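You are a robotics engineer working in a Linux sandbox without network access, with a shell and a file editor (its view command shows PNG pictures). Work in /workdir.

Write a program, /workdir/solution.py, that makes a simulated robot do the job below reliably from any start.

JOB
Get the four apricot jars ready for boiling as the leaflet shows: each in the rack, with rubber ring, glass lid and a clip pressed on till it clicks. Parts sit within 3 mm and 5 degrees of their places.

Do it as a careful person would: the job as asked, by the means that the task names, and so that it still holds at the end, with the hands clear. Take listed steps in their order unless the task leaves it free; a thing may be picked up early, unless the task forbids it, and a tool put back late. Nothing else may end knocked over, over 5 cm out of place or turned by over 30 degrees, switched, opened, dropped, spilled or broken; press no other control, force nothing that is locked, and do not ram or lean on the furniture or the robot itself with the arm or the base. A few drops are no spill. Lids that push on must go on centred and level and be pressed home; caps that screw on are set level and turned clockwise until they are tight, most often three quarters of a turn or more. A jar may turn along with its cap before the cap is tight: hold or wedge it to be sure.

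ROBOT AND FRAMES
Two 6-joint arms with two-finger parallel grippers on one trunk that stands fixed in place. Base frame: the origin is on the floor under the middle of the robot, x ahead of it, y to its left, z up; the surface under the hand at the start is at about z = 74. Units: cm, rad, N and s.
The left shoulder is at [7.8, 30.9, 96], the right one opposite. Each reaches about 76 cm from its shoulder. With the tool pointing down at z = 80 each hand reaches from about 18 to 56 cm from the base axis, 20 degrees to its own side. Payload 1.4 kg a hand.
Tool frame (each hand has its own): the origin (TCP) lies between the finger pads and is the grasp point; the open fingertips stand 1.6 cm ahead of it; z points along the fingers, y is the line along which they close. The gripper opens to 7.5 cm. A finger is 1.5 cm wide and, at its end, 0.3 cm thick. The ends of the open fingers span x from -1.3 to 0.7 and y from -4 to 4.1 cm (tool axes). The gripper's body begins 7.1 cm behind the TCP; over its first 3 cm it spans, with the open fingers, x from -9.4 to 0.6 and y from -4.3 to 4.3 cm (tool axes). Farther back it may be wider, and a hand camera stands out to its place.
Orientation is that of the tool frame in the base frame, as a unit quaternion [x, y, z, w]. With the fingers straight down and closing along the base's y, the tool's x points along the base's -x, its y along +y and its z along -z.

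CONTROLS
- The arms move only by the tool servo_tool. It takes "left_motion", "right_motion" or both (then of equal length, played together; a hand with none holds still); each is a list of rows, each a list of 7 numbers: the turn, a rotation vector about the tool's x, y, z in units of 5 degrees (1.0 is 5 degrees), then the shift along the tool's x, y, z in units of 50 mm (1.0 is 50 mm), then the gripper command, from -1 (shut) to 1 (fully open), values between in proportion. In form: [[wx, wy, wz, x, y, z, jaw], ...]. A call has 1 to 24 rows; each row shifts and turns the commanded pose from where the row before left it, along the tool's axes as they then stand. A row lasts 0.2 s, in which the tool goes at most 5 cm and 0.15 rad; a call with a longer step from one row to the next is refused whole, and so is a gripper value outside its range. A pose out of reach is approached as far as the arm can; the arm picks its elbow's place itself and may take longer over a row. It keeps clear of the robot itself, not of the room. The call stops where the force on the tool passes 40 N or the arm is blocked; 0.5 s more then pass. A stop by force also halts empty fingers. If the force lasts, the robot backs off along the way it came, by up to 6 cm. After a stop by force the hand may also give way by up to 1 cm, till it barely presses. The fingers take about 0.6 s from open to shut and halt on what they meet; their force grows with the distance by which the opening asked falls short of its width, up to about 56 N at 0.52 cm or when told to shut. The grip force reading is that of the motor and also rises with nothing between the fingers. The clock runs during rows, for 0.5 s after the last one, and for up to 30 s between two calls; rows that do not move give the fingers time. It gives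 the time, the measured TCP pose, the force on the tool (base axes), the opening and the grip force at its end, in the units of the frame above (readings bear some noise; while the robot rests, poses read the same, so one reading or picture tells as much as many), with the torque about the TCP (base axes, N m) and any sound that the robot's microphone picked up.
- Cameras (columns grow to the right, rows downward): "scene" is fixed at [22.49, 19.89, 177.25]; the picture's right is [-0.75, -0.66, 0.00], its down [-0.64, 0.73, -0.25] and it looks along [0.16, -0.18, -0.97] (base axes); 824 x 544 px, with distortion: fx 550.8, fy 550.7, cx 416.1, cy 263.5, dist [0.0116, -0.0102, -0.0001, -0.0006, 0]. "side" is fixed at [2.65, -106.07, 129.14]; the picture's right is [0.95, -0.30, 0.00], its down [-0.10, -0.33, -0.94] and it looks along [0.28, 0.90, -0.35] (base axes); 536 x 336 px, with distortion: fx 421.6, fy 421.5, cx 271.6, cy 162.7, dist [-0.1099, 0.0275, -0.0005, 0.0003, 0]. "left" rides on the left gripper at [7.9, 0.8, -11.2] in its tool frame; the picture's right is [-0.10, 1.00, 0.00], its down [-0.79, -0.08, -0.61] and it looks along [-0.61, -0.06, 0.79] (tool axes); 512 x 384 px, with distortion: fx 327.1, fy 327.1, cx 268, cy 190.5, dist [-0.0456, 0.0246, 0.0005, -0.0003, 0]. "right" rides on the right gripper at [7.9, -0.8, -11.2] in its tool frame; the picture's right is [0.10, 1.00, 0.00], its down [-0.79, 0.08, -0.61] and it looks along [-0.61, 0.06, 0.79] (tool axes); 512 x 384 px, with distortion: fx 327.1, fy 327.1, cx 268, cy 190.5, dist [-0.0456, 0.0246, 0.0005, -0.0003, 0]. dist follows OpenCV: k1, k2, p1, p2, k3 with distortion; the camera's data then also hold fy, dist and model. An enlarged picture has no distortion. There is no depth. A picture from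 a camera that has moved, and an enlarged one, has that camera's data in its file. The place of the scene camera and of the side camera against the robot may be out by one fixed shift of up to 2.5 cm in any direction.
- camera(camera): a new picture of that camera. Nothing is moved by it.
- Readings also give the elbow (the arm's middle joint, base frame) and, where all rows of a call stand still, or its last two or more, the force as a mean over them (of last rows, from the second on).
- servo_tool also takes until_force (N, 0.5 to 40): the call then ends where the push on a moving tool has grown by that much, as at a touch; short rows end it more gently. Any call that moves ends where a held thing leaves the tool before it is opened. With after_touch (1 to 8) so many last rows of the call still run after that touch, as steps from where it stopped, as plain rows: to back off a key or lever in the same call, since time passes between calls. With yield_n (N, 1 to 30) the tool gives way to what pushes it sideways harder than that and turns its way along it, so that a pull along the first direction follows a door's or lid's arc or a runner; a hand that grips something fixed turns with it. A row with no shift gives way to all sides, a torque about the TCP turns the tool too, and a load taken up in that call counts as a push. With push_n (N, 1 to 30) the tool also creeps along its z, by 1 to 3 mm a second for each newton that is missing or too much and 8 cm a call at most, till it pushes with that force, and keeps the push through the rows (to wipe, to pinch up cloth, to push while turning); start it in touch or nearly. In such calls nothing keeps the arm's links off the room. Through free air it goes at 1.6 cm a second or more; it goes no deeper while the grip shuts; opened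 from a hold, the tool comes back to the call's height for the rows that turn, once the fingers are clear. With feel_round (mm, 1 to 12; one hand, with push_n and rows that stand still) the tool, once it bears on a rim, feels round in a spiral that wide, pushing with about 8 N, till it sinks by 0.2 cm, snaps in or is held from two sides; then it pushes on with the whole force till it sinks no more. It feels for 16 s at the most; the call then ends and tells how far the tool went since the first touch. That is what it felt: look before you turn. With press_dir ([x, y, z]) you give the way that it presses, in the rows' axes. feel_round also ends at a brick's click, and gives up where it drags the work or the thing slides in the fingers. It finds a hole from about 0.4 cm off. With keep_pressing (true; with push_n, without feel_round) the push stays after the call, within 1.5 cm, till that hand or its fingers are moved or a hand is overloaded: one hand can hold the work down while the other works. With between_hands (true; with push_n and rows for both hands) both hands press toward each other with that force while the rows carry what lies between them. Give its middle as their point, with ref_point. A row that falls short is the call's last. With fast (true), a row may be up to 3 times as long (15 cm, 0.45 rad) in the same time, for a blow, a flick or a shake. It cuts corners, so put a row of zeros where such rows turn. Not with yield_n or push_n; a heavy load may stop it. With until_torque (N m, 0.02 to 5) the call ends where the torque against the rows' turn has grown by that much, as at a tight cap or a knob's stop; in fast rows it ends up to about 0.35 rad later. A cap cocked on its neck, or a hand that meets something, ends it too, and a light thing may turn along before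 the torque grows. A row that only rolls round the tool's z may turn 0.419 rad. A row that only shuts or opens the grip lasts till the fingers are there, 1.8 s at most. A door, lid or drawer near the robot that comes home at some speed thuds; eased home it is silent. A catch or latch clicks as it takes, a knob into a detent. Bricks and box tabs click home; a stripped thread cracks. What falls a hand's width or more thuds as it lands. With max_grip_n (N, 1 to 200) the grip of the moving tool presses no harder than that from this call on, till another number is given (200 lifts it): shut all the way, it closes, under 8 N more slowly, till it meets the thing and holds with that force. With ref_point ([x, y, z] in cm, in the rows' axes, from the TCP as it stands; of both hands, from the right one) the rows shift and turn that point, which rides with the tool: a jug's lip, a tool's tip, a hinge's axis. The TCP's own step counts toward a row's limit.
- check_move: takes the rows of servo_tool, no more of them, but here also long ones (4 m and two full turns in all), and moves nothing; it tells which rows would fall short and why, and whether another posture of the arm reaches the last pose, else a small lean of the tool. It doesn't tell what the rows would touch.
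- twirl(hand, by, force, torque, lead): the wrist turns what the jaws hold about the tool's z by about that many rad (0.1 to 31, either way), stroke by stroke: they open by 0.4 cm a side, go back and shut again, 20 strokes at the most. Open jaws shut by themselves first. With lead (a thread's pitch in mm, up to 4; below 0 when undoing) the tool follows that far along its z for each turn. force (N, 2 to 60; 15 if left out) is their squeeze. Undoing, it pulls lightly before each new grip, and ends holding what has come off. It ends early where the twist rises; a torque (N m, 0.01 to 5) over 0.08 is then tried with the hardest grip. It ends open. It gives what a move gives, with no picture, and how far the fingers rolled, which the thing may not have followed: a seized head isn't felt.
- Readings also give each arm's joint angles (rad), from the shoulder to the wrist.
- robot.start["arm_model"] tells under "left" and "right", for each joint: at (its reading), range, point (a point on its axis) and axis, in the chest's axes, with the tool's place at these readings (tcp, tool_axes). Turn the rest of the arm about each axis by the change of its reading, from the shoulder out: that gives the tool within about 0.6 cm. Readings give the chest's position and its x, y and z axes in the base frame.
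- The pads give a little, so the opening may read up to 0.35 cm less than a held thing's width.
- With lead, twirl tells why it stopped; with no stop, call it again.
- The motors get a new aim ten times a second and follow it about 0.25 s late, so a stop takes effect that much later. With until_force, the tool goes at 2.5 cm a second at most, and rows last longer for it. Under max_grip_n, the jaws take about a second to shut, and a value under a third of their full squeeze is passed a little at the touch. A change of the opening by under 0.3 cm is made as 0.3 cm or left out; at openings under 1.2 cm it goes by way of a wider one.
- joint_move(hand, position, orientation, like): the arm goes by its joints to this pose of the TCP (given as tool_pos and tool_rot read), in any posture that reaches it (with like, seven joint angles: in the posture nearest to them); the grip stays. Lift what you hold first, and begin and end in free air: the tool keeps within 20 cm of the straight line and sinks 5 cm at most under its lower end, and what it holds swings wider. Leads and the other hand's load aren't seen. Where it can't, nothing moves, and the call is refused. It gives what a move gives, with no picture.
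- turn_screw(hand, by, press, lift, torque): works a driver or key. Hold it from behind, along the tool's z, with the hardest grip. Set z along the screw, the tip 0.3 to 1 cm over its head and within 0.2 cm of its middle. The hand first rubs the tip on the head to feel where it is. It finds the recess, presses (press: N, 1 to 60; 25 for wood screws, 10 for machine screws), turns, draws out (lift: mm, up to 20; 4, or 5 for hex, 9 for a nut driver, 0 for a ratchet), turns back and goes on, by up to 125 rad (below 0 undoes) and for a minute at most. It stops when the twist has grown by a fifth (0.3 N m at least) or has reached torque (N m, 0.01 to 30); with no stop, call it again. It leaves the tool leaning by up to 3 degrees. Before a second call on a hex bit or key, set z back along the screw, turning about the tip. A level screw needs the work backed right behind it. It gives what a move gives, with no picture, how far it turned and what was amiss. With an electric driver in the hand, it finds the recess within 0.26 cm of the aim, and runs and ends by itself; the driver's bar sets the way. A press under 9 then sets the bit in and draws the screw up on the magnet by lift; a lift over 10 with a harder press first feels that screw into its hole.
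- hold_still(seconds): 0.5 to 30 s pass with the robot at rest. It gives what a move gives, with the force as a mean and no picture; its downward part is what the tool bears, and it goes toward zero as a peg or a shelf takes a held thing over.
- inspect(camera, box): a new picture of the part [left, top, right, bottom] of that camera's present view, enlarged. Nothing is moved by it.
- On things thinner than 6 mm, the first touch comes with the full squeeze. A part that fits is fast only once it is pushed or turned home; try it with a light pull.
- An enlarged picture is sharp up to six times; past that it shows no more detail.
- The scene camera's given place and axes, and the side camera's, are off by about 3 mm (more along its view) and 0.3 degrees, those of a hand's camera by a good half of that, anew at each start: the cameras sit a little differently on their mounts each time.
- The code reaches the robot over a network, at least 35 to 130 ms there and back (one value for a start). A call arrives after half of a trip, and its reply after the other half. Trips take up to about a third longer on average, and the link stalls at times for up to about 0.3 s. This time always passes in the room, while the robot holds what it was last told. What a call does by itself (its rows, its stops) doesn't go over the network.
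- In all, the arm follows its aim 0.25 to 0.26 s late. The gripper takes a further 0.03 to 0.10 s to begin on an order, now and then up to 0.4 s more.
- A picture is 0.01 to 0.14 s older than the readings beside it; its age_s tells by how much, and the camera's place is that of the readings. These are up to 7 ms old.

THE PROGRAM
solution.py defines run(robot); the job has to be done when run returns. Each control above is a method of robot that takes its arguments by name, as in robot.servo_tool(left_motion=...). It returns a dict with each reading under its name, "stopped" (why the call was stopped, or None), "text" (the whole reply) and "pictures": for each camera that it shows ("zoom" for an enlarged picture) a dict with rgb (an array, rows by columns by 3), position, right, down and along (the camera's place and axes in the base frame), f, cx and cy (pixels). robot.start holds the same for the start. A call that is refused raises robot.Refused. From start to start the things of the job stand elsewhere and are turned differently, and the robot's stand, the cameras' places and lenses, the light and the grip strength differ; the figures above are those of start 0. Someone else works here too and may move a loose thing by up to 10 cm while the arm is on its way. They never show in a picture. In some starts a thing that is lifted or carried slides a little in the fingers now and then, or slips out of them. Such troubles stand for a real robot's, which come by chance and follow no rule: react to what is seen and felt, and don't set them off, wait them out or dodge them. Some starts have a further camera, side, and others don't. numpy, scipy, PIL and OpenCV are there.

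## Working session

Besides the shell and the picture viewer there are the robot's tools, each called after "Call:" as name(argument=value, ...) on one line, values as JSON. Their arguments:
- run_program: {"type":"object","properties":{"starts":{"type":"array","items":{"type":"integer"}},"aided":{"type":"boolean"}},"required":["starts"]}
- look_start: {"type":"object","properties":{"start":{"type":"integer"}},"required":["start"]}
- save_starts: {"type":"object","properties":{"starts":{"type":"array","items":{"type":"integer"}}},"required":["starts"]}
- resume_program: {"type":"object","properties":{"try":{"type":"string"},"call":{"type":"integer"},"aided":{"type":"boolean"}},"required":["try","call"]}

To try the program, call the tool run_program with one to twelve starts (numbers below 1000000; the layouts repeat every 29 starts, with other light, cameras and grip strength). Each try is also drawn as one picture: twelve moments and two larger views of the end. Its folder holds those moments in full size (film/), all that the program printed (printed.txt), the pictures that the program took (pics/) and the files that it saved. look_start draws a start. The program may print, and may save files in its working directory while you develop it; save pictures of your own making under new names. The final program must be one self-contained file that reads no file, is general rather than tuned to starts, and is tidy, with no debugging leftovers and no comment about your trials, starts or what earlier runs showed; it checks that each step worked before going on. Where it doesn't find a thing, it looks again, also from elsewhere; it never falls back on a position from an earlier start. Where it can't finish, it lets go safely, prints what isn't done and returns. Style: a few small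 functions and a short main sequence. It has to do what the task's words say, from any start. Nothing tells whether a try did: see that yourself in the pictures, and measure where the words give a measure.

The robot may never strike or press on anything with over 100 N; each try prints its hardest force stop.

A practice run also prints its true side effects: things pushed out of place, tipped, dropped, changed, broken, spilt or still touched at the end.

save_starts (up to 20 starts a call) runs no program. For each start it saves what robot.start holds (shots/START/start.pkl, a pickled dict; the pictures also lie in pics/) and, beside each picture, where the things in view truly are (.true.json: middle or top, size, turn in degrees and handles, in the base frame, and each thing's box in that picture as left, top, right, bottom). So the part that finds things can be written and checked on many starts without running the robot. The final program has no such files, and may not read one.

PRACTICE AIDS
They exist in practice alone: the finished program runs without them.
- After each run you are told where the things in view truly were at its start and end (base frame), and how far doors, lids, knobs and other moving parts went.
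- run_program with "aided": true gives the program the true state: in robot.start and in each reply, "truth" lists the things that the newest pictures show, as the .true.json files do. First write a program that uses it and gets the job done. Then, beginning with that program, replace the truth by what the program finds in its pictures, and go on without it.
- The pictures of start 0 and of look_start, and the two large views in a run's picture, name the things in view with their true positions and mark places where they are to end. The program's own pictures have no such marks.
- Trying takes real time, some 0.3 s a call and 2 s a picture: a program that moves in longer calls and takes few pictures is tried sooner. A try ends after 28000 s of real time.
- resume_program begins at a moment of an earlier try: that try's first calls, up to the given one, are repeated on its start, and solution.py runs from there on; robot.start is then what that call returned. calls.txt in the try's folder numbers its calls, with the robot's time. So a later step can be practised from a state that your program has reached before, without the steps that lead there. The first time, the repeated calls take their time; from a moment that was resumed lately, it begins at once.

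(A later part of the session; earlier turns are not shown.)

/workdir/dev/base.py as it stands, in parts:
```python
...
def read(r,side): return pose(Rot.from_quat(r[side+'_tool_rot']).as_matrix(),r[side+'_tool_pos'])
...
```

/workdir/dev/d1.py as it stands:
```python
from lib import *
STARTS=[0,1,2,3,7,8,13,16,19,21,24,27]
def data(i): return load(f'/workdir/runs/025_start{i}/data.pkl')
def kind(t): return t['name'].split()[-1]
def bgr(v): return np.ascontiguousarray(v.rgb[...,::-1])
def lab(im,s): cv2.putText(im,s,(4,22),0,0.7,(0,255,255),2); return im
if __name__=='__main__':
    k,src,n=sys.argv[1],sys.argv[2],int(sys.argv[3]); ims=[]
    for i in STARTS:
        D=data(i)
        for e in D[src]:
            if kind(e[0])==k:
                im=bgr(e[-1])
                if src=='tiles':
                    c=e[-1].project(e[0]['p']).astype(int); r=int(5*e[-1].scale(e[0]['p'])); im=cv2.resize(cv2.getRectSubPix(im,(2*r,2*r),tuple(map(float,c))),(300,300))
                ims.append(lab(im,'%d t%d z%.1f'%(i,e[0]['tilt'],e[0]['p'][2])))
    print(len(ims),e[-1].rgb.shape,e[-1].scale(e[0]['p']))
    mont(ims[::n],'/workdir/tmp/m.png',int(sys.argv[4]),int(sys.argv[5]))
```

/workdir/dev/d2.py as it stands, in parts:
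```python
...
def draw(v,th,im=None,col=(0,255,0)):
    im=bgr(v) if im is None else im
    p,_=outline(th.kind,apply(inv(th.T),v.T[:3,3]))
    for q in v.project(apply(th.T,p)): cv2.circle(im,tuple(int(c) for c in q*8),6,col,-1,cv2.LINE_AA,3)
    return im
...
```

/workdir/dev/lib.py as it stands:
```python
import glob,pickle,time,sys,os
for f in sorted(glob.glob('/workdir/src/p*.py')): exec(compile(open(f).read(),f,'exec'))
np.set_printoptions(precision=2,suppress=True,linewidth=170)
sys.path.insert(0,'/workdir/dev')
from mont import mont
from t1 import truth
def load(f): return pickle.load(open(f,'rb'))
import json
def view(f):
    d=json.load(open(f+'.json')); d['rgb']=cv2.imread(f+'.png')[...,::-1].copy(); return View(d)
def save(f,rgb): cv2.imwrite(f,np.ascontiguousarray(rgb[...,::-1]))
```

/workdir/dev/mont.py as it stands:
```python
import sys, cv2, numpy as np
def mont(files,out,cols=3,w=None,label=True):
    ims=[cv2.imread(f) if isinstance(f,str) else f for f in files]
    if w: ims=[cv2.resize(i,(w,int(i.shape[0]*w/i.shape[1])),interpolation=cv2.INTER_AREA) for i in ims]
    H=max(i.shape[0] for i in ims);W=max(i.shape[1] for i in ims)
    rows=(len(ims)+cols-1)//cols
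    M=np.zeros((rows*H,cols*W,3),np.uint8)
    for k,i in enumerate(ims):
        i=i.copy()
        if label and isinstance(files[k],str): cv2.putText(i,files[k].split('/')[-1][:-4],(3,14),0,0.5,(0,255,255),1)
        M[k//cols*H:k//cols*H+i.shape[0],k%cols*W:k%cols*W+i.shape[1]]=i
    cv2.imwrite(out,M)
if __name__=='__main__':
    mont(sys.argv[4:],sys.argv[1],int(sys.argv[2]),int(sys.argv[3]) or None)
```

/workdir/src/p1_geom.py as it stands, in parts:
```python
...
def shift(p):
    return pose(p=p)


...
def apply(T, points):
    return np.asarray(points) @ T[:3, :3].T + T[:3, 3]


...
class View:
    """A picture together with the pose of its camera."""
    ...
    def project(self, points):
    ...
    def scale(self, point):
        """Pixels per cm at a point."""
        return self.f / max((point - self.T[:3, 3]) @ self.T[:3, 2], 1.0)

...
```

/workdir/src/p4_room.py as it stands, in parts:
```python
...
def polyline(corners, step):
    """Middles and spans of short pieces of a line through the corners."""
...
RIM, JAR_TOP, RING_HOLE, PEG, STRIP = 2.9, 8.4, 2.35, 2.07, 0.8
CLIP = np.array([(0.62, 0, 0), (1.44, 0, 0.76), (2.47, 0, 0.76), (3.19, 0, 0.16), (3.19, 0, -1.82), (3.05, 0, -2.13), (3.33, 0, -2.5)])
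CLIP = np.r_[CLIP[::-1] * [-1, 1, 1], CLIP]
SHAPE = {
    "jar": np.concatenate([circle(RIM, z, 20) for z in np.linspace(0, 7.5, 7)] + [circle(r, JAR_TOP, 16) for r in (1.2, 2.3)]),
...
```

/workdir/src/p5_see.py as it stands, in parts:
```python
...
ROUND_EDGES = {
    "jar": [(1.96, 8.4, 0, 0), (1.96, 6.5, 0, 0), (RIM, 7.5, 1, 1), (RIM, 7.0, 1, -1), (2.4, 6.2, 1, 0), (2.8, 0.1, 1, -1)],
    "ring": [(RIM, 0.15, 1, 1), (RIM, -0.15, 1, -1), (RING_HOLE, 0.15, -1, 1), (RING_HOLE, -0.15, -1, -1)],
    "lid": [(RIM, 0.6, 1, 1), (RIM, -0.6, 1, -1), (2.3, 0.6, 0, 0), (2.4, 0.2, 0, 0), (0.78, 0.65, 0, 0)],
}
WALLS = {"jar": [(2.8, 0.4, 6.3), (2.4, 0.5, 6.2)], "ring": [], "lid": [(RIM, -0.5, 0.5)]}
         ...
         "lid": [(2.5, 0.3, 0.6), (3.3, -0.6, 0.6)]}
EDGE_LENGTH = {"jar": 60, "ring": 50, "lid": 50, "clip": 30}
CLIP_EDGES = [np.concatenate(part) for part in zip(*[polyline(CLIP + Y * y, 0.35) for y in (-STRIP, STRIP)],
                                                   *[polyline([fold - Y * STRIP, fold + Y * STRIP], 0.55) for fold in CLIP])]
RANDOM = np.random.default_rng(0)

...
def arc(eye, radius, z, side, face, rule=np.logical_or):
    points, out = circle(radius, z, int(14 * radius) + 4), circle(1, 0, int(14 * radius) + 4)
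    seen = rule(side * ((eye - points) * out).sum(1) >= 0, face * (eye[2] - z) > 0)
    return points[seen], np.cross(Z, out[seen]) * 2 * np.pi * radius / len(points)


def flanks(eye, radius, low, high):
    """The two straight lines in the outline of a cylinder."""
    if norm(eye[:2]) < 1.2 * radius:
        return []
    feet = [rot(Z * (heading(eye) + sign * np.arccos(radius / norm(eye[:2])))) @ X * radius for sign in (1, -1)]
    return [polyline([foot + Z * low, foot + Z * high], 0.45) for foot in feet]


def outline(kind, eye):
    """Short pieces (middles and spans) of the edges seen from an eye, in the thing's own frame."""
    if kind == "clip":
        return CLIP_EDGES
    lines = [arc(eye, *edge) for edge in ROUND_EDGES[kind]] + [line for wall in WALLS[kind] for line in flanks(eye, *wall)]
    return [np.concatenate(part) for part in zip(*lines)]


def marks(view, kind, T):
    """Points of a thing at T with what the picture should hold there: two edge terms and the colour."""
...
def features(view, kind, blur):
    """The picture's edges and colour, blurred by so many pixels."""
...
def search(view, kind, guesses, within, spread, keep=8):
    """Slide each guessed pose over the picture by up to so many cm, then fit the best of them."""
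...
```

View /workdir/tmp/m.png

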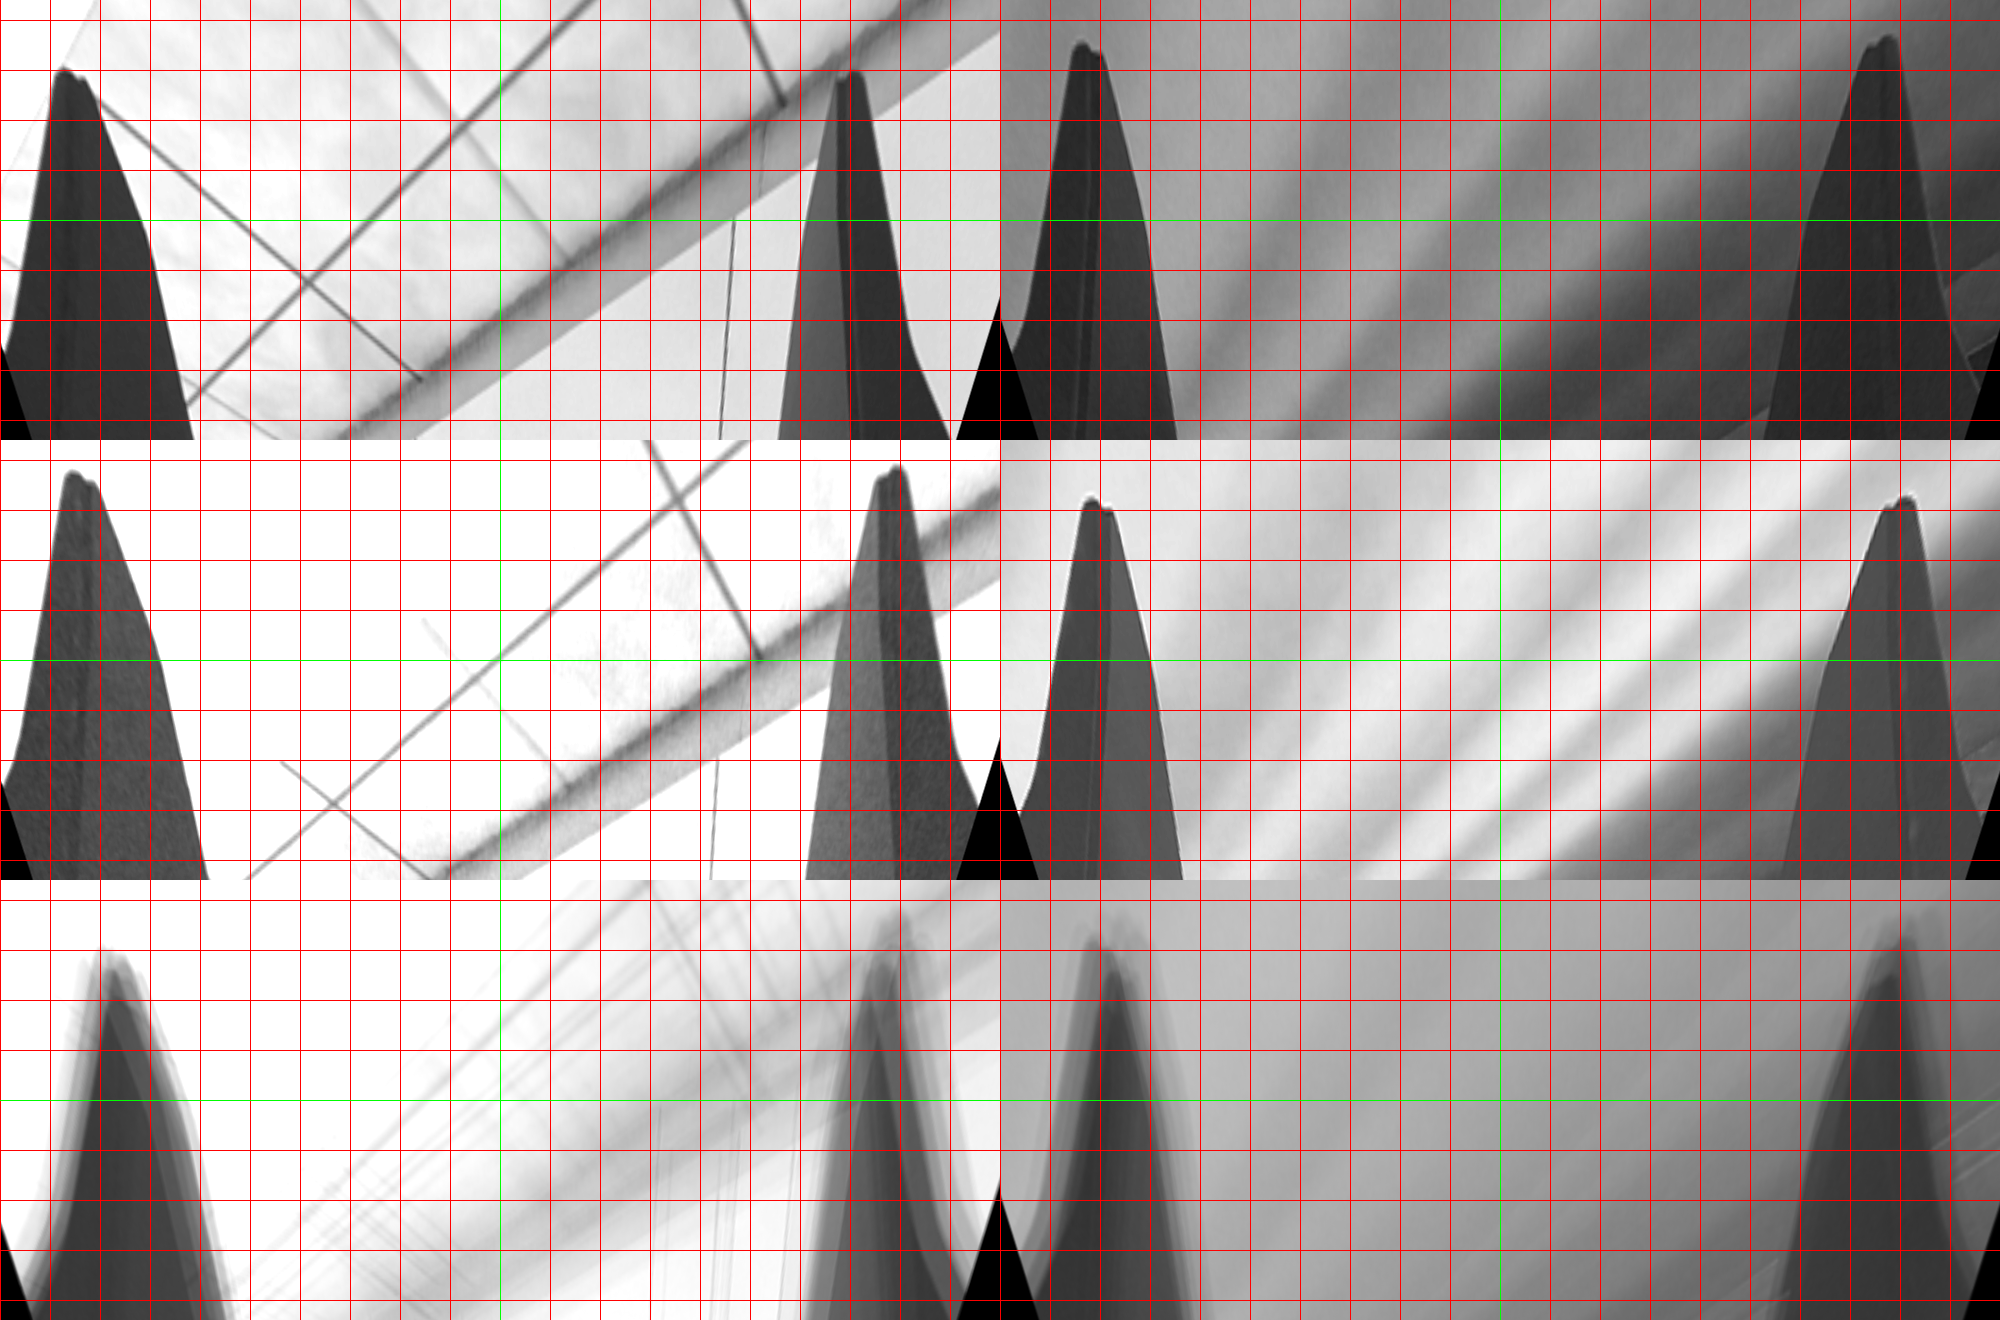

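```bash
cd /workdir && python - <<'E'
import re
p='src/p4_room.py'; s=open(p).read()
s=s.replace('''SHAPE = {''','''FINGER = np.array([(0.65, 0.85, -1.6), (0.65, 0.65, -1.1), (0.65, 0.25, 1.57), (0.65, 0, 1.55), (-0.9, 0, 1.5), (-2.0, 0, -0.3)])
FINGERS = [(FINGER + Y * OPEN / 2) * [1, side, 1] for side in (1, -1)]
SHAPE = {
    "fingers": np.concatenate(FINGERS),''')
open(p,'w').write(s)
p='src/p5_see.py'; s=open(p).read()
s=s.replace('''"clip": 30}''','''"clip": 30, "fingers": 12}''')
s=s.replace('''CLIP_EDGES = [np.concatenate(part) for part in zip(*[polyline(CLIP + Y * y, 0.35) for y in (-STRIP, STRIP)],
                                                   *[polyline([fold - Y * STRIP, fold + Y * STRIP], 0.55) for fold in CLIP])]
''','''SHARP_EDGES = {
    "clip": ([polyline(CLIP + Y * y, 0.35) for y in (-STRIP, STRIP)]
             + [polyline([fold - Y * STRIP, fold + Y * STRIP], 0.55) for fold in CLIP]),
    "fingers": [polyline(finger, 0.15) for finger in FINGERS],
}
''')
s=s.replace('''    if kind == "clip":
        return CLIP_EDGES
    lines = [arc(eye, *edge) for edge in ROUND_EDGES[kind]] + [line for wall in WALLS[kind] for line in flanks(eye, *wall)]
''','''    lines = SHARP_EDGES.get(kind) or ([arc(eye, *edge) for edge in ROUND_EDGES[kind]]
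                                      + [line for wall in WALLS[kind] for line in flanks(eye, *wall)])
''')
open(p,'w').write(s)
E
cat > dev/f3.py <<'E'
from d1 import *
import lib
from scipy.optimize import minimize
V=[]
for i in STARTS:
    D=data(i)
    for s in ('left','right'):
        T,w,m,v=D[s][0]; V.append(View(v.picture,m))
def setf(F):
    FS=[(F+Y*OPEN/2)*[1,side,1] for side in (1,-1)]
    SHARP_EDGES['fingers']=[polyline(f,0.15) for f in FS]
F=FINGER.copy()
for it in range(3):
    setf(F)
    th=[search(v,'fingers',[np.eye(4)],0.8,[0.003]*3+[0.4]*3) for v in V]
    P=np.array([t.T[:3,3] for t in th]); print('mean',P.mean(0),'sd',P.std(0),'score',np.sort([t.score for t in th])[[0,1,12,-1]])
    Ts=[t.T@shift(-P.mean(0)) for t in th]; F=F+P.mean(0)*[1,0,1]
    idx=[(0,1),(1,1),(1,2),(2,1),(2,2),(3,1),(3,2),(4,0),(4,1),(5,0)]
    def cost(x):
        G=F.copy()
        for k,(a,b) in enumerate(idx): G[a,b]+=x[k]
        setf(G); c=0
        for v,T in zip(V[::2]+V[1::4],Ts[::2]+Ts[1::4]):
            p,terms=marks(v,'fingers',T); px=np.float32(v.project(apply(T,p)))[None]
            c-=(cv2.remap(features(v,'fingers',0.035*v.scale(T[:3,3])),px,None,cv2.INTER_LINEAR).ravel()@terms.ravel())/np.abs(terms[:,0]+1j*terms[:,1]).sum()
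        return c
    r=minimize(cost,np.zeros(len(idx)),method='Powell',bounds=[(-0.15,0.15)]*len(idx),options=dict(maxfev=250,xtol=0.01))
    for k,(a,b) in enumerate(idx): F[a,b]+=r.x[k]
    print(F.round(2).tolist(),r.fun)
setf(F); th=[search(v,'fingers',[np.eye(4)],0.8,[0.003]*3+[0.4]*3) for v in V]; th2=[search(v,'fingers',[np.eye(4)],0.8,[0.003]*3+[0.4]*3) for v in V]
P=np.array([t.T[:3,3] for t in th]); print(P.mean(0),P.std(0),np.abs(P-np.array([t.T[:3,3] for t in th2])).max(0))
from d2 import draw
mont([draw(v,t) for v,t in zip(V[:6],th)],'/workdir/tmp/m.png',3)
E
OMP_NUM_THREADS=1 python dev/f3.py
```

```text
mean [ 0.05 -0.03 -0.05] sd [0.19 0.15 0.22] score [0.52 0.52 0.68 0.75]
[[0.7, 0.85, -1.65], [0.7, 0.69, -1.17], [0.7, 0.23, 1.43], [0.7, -0.06, 1.36], [-0.71, 0.01, 1.45], [-2.04, 0.0, -0.35]] -12.127571
mean [ 0.02 -0.02 -0.03] sd [0.19 0.14 0.19] score [0.59 0.65 0.78 0.85]
[[0.72, 0.86, -1.68], [0.72, 0.7, -1.24], [0.72, 0.23, 1.4], [0.72, -0.07, 1.29], [-0.54, -0.01, 1.42], [-2.05, 0.0, -0.38]] -14.394721
mean [-0.   -0.02  0.01] sd [0.19 0.14 0.19] score [0.6  0.66 0.79 0.86]
[[0.71, 0.86, -1.67], [0.71, 0.71, -1.27], [0.71, 0.22, 1.41], [0.71, -0.06, 1.29], [-0.41, -0.03, 1.43], [-2.03, 0.0, -0.37]] -14.429563
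[-0.   -0.02  0.  ] [0.19 0.14 0.19] [0.01 0.   0.01]
```

View /workdir/tmp/m.png

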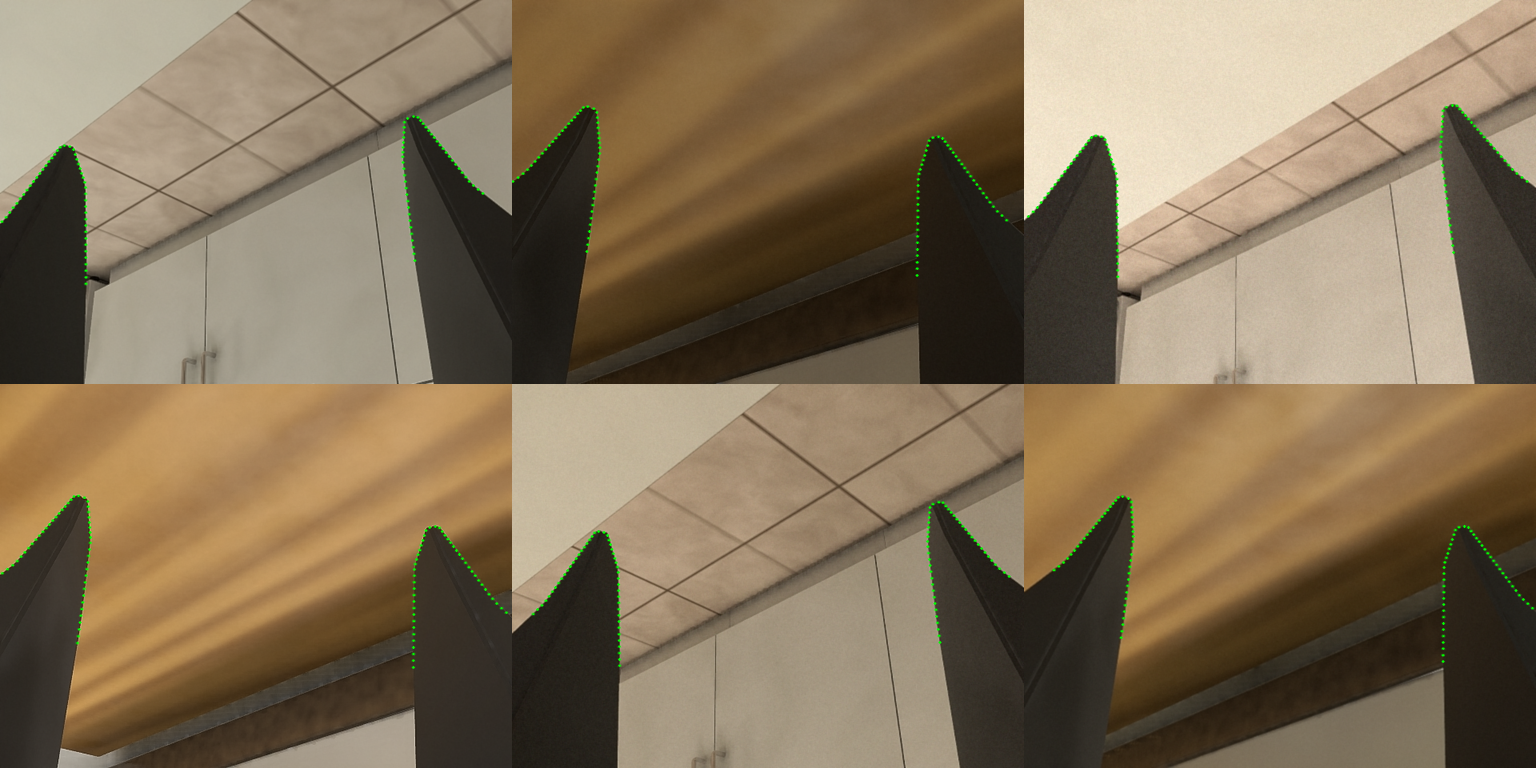

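```bash
cd /workdir && cat > dev/f4.py <<'E'
from d1 import *
F=np.array([[0.71, 0.86, -1.67], [0.71, 0.71, -1.27], [0.71, 0.22, 1.41], [0.71, -0.06, 1.29], [-0.41, -0.03, 1.43], [-2.03, 0.0, -0.37]])
def setf(F,w):
    FS=[(F+Y*w/2)*[1,side,1] for side in (1,-1)]
    SHARP_EDGES['fingers']=[polyline(f,0.15) for f in FS]
R=[]
for i in STARTS:
    D=data(i)
    for s in ('left','right'):
        T,w,m,v=D[s][0]; v=View(v.picture,m); setf(F,7.5); t=search(v,'fingers',[np.eye(4)],0.8,[0.003]*3+[0.4]*3)
        T,w2,m,v=D[s][1]; v=View(v.picture,m); ws=np.arange(1.2,1.85,0.02); sc=[]
        for x in ws:
            setf(F,x); p,terms=marks(v,'fingers',t.T); px=np.float32(v.project(apply(t.T,p)))[None]
            sc.append(cv2.remap(features(v,'fingers',0.02*v.scale(t.T[:3,3])),px,None,cv2.INTER_LINEAR).ravel()@terms.ravel())
        R.append((w,w2,ws[np.argmax(sc)],max(sc)))
R=np.array(R); print(R.mean(0),R.std(0)); print(R[:,2])
E
OMP_NUM_THREADS=1 python dev/f4.py
```

```text
[7.5  1.5  1.55 0.56] [0.01 0.03 0.04 0.06]
[1.52 1.56 1.5  1.54 1.58 1.6  1.5  1.56 1.5  1.5  1.6  1.6  1.56 1.58 1.52 1.54 1.54 1.6  1.5  1.58 1.58 1.52 1.52 1.56]
```

```bash
cd /workdir && python - <<'E'
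p='src/p4_room.py'; s=open(p).read()
import re
s=re.sub(r'FINGER = np.array.*\n','FINGER = np.array([(0.65, 0.9, -1.59), (0.65, 0.75, -1.19), (0.65, 0.25, 1.52), (0.65, -0.03, 1.4), (-0.48, 0, 1.54), (-2.11, 0.03, -0.28)])\n',s)
open(p,'w').write(s)
E
grep -v '^$' runs/023_start5/log.txt | cut -c1-170 | tail -32; echo; grep -v '^$' runs/024_start5/log.txt | cut -c1-220 | head -60 | grep -v -E "right_|chest|elbow|joint"; cat runs/019_start5/log.txt | cut -c1-170 | grep -E "free|on |open|up "
```

```text
  held clip [-0.06 -0.55  4.51] 48 -179.0 7.5
corr [-0.14  0.05 -0.29]
  at       miss [-0.04  0.02 -0.26] [ 0.12  0.22 -0.12] F [-2.9, 3.2, -0.1] w 7.5 0.1
  at       miss [-0.04  0.02 -0.26] [ 0.12  0.22 -0.12] F [-2.9, 3.2, -0.1] w 7.5 0.1
  held clip [ 0.2  -0.08  0.81] 48 -179.0 7.5
  held clip [ 0.2  -0.17  0.74] 47 -179.0 6.57
0.74
  held clip [ 0.06 -0.16  0.75] 48 -179.0 6.57
  hover    miss [ 0.01 -0.04  0.09] [-1.18  0.59  0.12] F [-0.4, 0.7, 0.1] w 6.54 19.9
  held clip [-0.1  -0.12  0.79] 3 167.0 6.54
CHECKPOINT over 166
  d2.0     miss [-0.02  0.01  0.28] [-0.24  1.73 -0.08] F [-0.5, -0.7, -0.2] w 6.54 19.8
spring clip p[39.93  7.02 84.8 ] yaw 168.0 tilt 1 z [83.1, 86.5] t: 237.4
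  d1.0     miss [-0.01 -0.06 -0.1 ] [-0.89  1.48  0.01] F [-2.4, 1.4, 1.2] w 6.54 19.4
spring clip p[39.93  7.12 84.2 ] yaw 168.0 tilt 1 z [82.5, 85.9] t: 238.5
  d0.6     miss [ 0.01 -0.01 -0.39] [-0.8   1.32 -0.08] F [-1.6, 0.0, 2.0] w 6.54 19.5
spring clip p[39.93  7.02 84.1 ] yaw 168.0 tilt 1 z [82.5, 85.8] t: 239.5
  d0.3     miss [-0.03  0.09 -0.13] [-0.67  0.98 -0.08] F [-1.6, 0.9, 0.6] w 6.54 19.5
spring clip p[39.93  6.92 83.5 ] yaw 168.0 tilt 1 z [81.9, 85.2] t: 240.6
  d0.0     miss [-0.04  0.1  -0.24] [-0.94  0.99  0.01] F [-2.0, 1.1, 0.6] w 6.54 19.9
spring clip p[39.93  6.92 83.3 ] yaw 167.0 tilt 1 z [81.7, 85.0] t: 241.8
  d-0.3    miss [-0.06  0.07 -0.48] [-1.03  0.92  0.01] F [-4.1, 2.2, 2.6] w 6.54 19.9
spring clip p[39.93  6.92 83.3 ] yaw 167.0 tilt 1 z [81.6, 84.9] t: 242.8
  d-0.6    miss [-0.06  0.07 -0.75] [-1.03  0.91  0.01] F [-4.7, 2.6, 4.4] w 6.54 20.1
spring clip p[39.93  6.92 83.3 ] yaw 167.0 tilt 1 z [81.6, 84.9] t: 243.9
  d-1.0    miss [-0.07  0.07 -1.11] [-1.03  0.91  0.01] F [-4.4, 1.9, 5.7] w 6.54 20.0
spring clip p[39.93  6.92 83.3 ] yaw 167.0 tilt 1 z [81.6, 84.9] t: 245.3
  d-1.5    miss [-0.08  0.08 -1.58] [-1.03  0.91  0.01] F [-4.6, 2.2, 8.0] w 6.54 19.9
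spring clip p[40.03  6.92 83.3 ] yaw 167.0 tilt 0 z [81.6, 84.9] t: 246.8
  d-2.0    miss [-0.1   0.06 -1.95] [-1.46  0.71  0.  ] F [-6.0, 1.6, 11.8] w 6.54 19.5
spring clip p[40.03  7.02 83.2 ] yaw 167.0 tilt 1 z [81.6, 84.9] t: 248.2
spring clip p[39.93  6.92 83.3 ] yaw 166.0 tilt 0 z [81.7, 84.9] [39.83  7.02 83.9 ]

  d2.0     miss [-0.03  0.01  0.26] [0.04 1.79 0.01] F [-1.2, -1.1, -1.2] w 6.54 19.7
  d0.0     miss [ 0.05 -0.1  -0.21] [-1.12  0.84  0.  ] F [-1.3, 0.1, 2.6] w 6.54 19.4
  push 8   miss [-0.01 -0.05 -0.12] [-1.03  0.91  0.01] F [-2.6, 0.0, 6.8] w 6.54 20.1
t: 238.0
left_tool_pos: [39.72, 5.56, 84.23]
left_tool_rot: [0.773, 0.634, 0.015, -0.004]
left_contact_force: [-2.6, 0.0, 6.8]
left_mean force: [-2.33, 0.59, 4.89]
left_ft_torque: [-0.09, 0.1, -0.02]
left_width: 6.54
left_grasp_force: 20.1
spring clip p[39.93  6.92 83.3 ] yaw 167.0 tilt 0 z [81.6, 84.9] apricot jar p[39.83  6.92 79.1 ] yaw -124.0 tilt 0 z [74.9, 83.3]
  push 14  miss [-0.02 -0.11  0.08] [-1.26  1.02  0.  ] F [-2.4, -0.2, 13.9] w 6.54 19.1
t: 240.5
left_tool_pos: [39.73, 5.62, 84.03]
left_tool_rot: [0.773, 0.634, 0.017, -0.005]
left_contact_force: [-2.4, -0.2, 13.9]
left_mean force: [-2.1, -1.16, 11.98]
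left_ft_torque: [0.01, 0.28, -0.01]
left_width: 6.54
left_grasp_force: 19.1
heard: snap
spring clip p[39.93  7.02 83.2 ] yaw 167.0 tilt 1 z [81.5, 84.8] apricot jar p[39.93  7.02 79.1 ] yaw -124.0 tilt 0 z [74.9, 83.3]
  push 20  miss [-0.04 -0.12  0.35] [-1.16  1.25  0.01] F [-3.2, -1.8, 18.6] w 6.57 20.0
t: 243.0
left_tool_pos: [39.75, 5.63, 83.76]
left_tool_rot: [0.773, 0.634, 0.018, -0.003]
left_contact_force: [-3.2, -1.8, 18.6]
left_mean force: [-2.43, -1.85, 17.24]
left_ft_torque: [-0.03, 0.26, 0.06]
left_width: 6.57
left_grasp_force: 20.0
0 up [0.1 1.1 0.2] 23 in hand [ 0.66 -2.83  4.08] 0.0 16.5 [2.1, 1.9, -1.0]
1 up [0.1 1.2 0.2] 23 in hand [ 0.87 -2.65  3.9 ] 0.0 14.5 [0.9, 0.5, -0.2]
2 up [0.  0.4 3.1] 1 in hand [ 0.01 -2.73  0.88] 0.5 16.3 [0.9, 0.0, -1.2]
2 on [0.2 0.  0.7] 11 in hand [ 0.02 -2.68  0.87] 0.5 15.1 [0.6, 0.2, 0.7]
2 open [ 0.   0.1 -0.8] 0 in hand [ 0.6  -2.76  2.23] 1.61 0.1 [-0.6, 0.4, 0.2]
2 free [ 0.   0.1 -0.8] 0 in hand [ 1.09 -2.83  5.22] 7.5 0.0 [2.0, 0.2, -0.8]
3 up [0.7 0.8 0.1] 21 in hand [ 0.7  -2.89  4.23] 0.0 10.7 [1.5, 0.4, -1.6]
```

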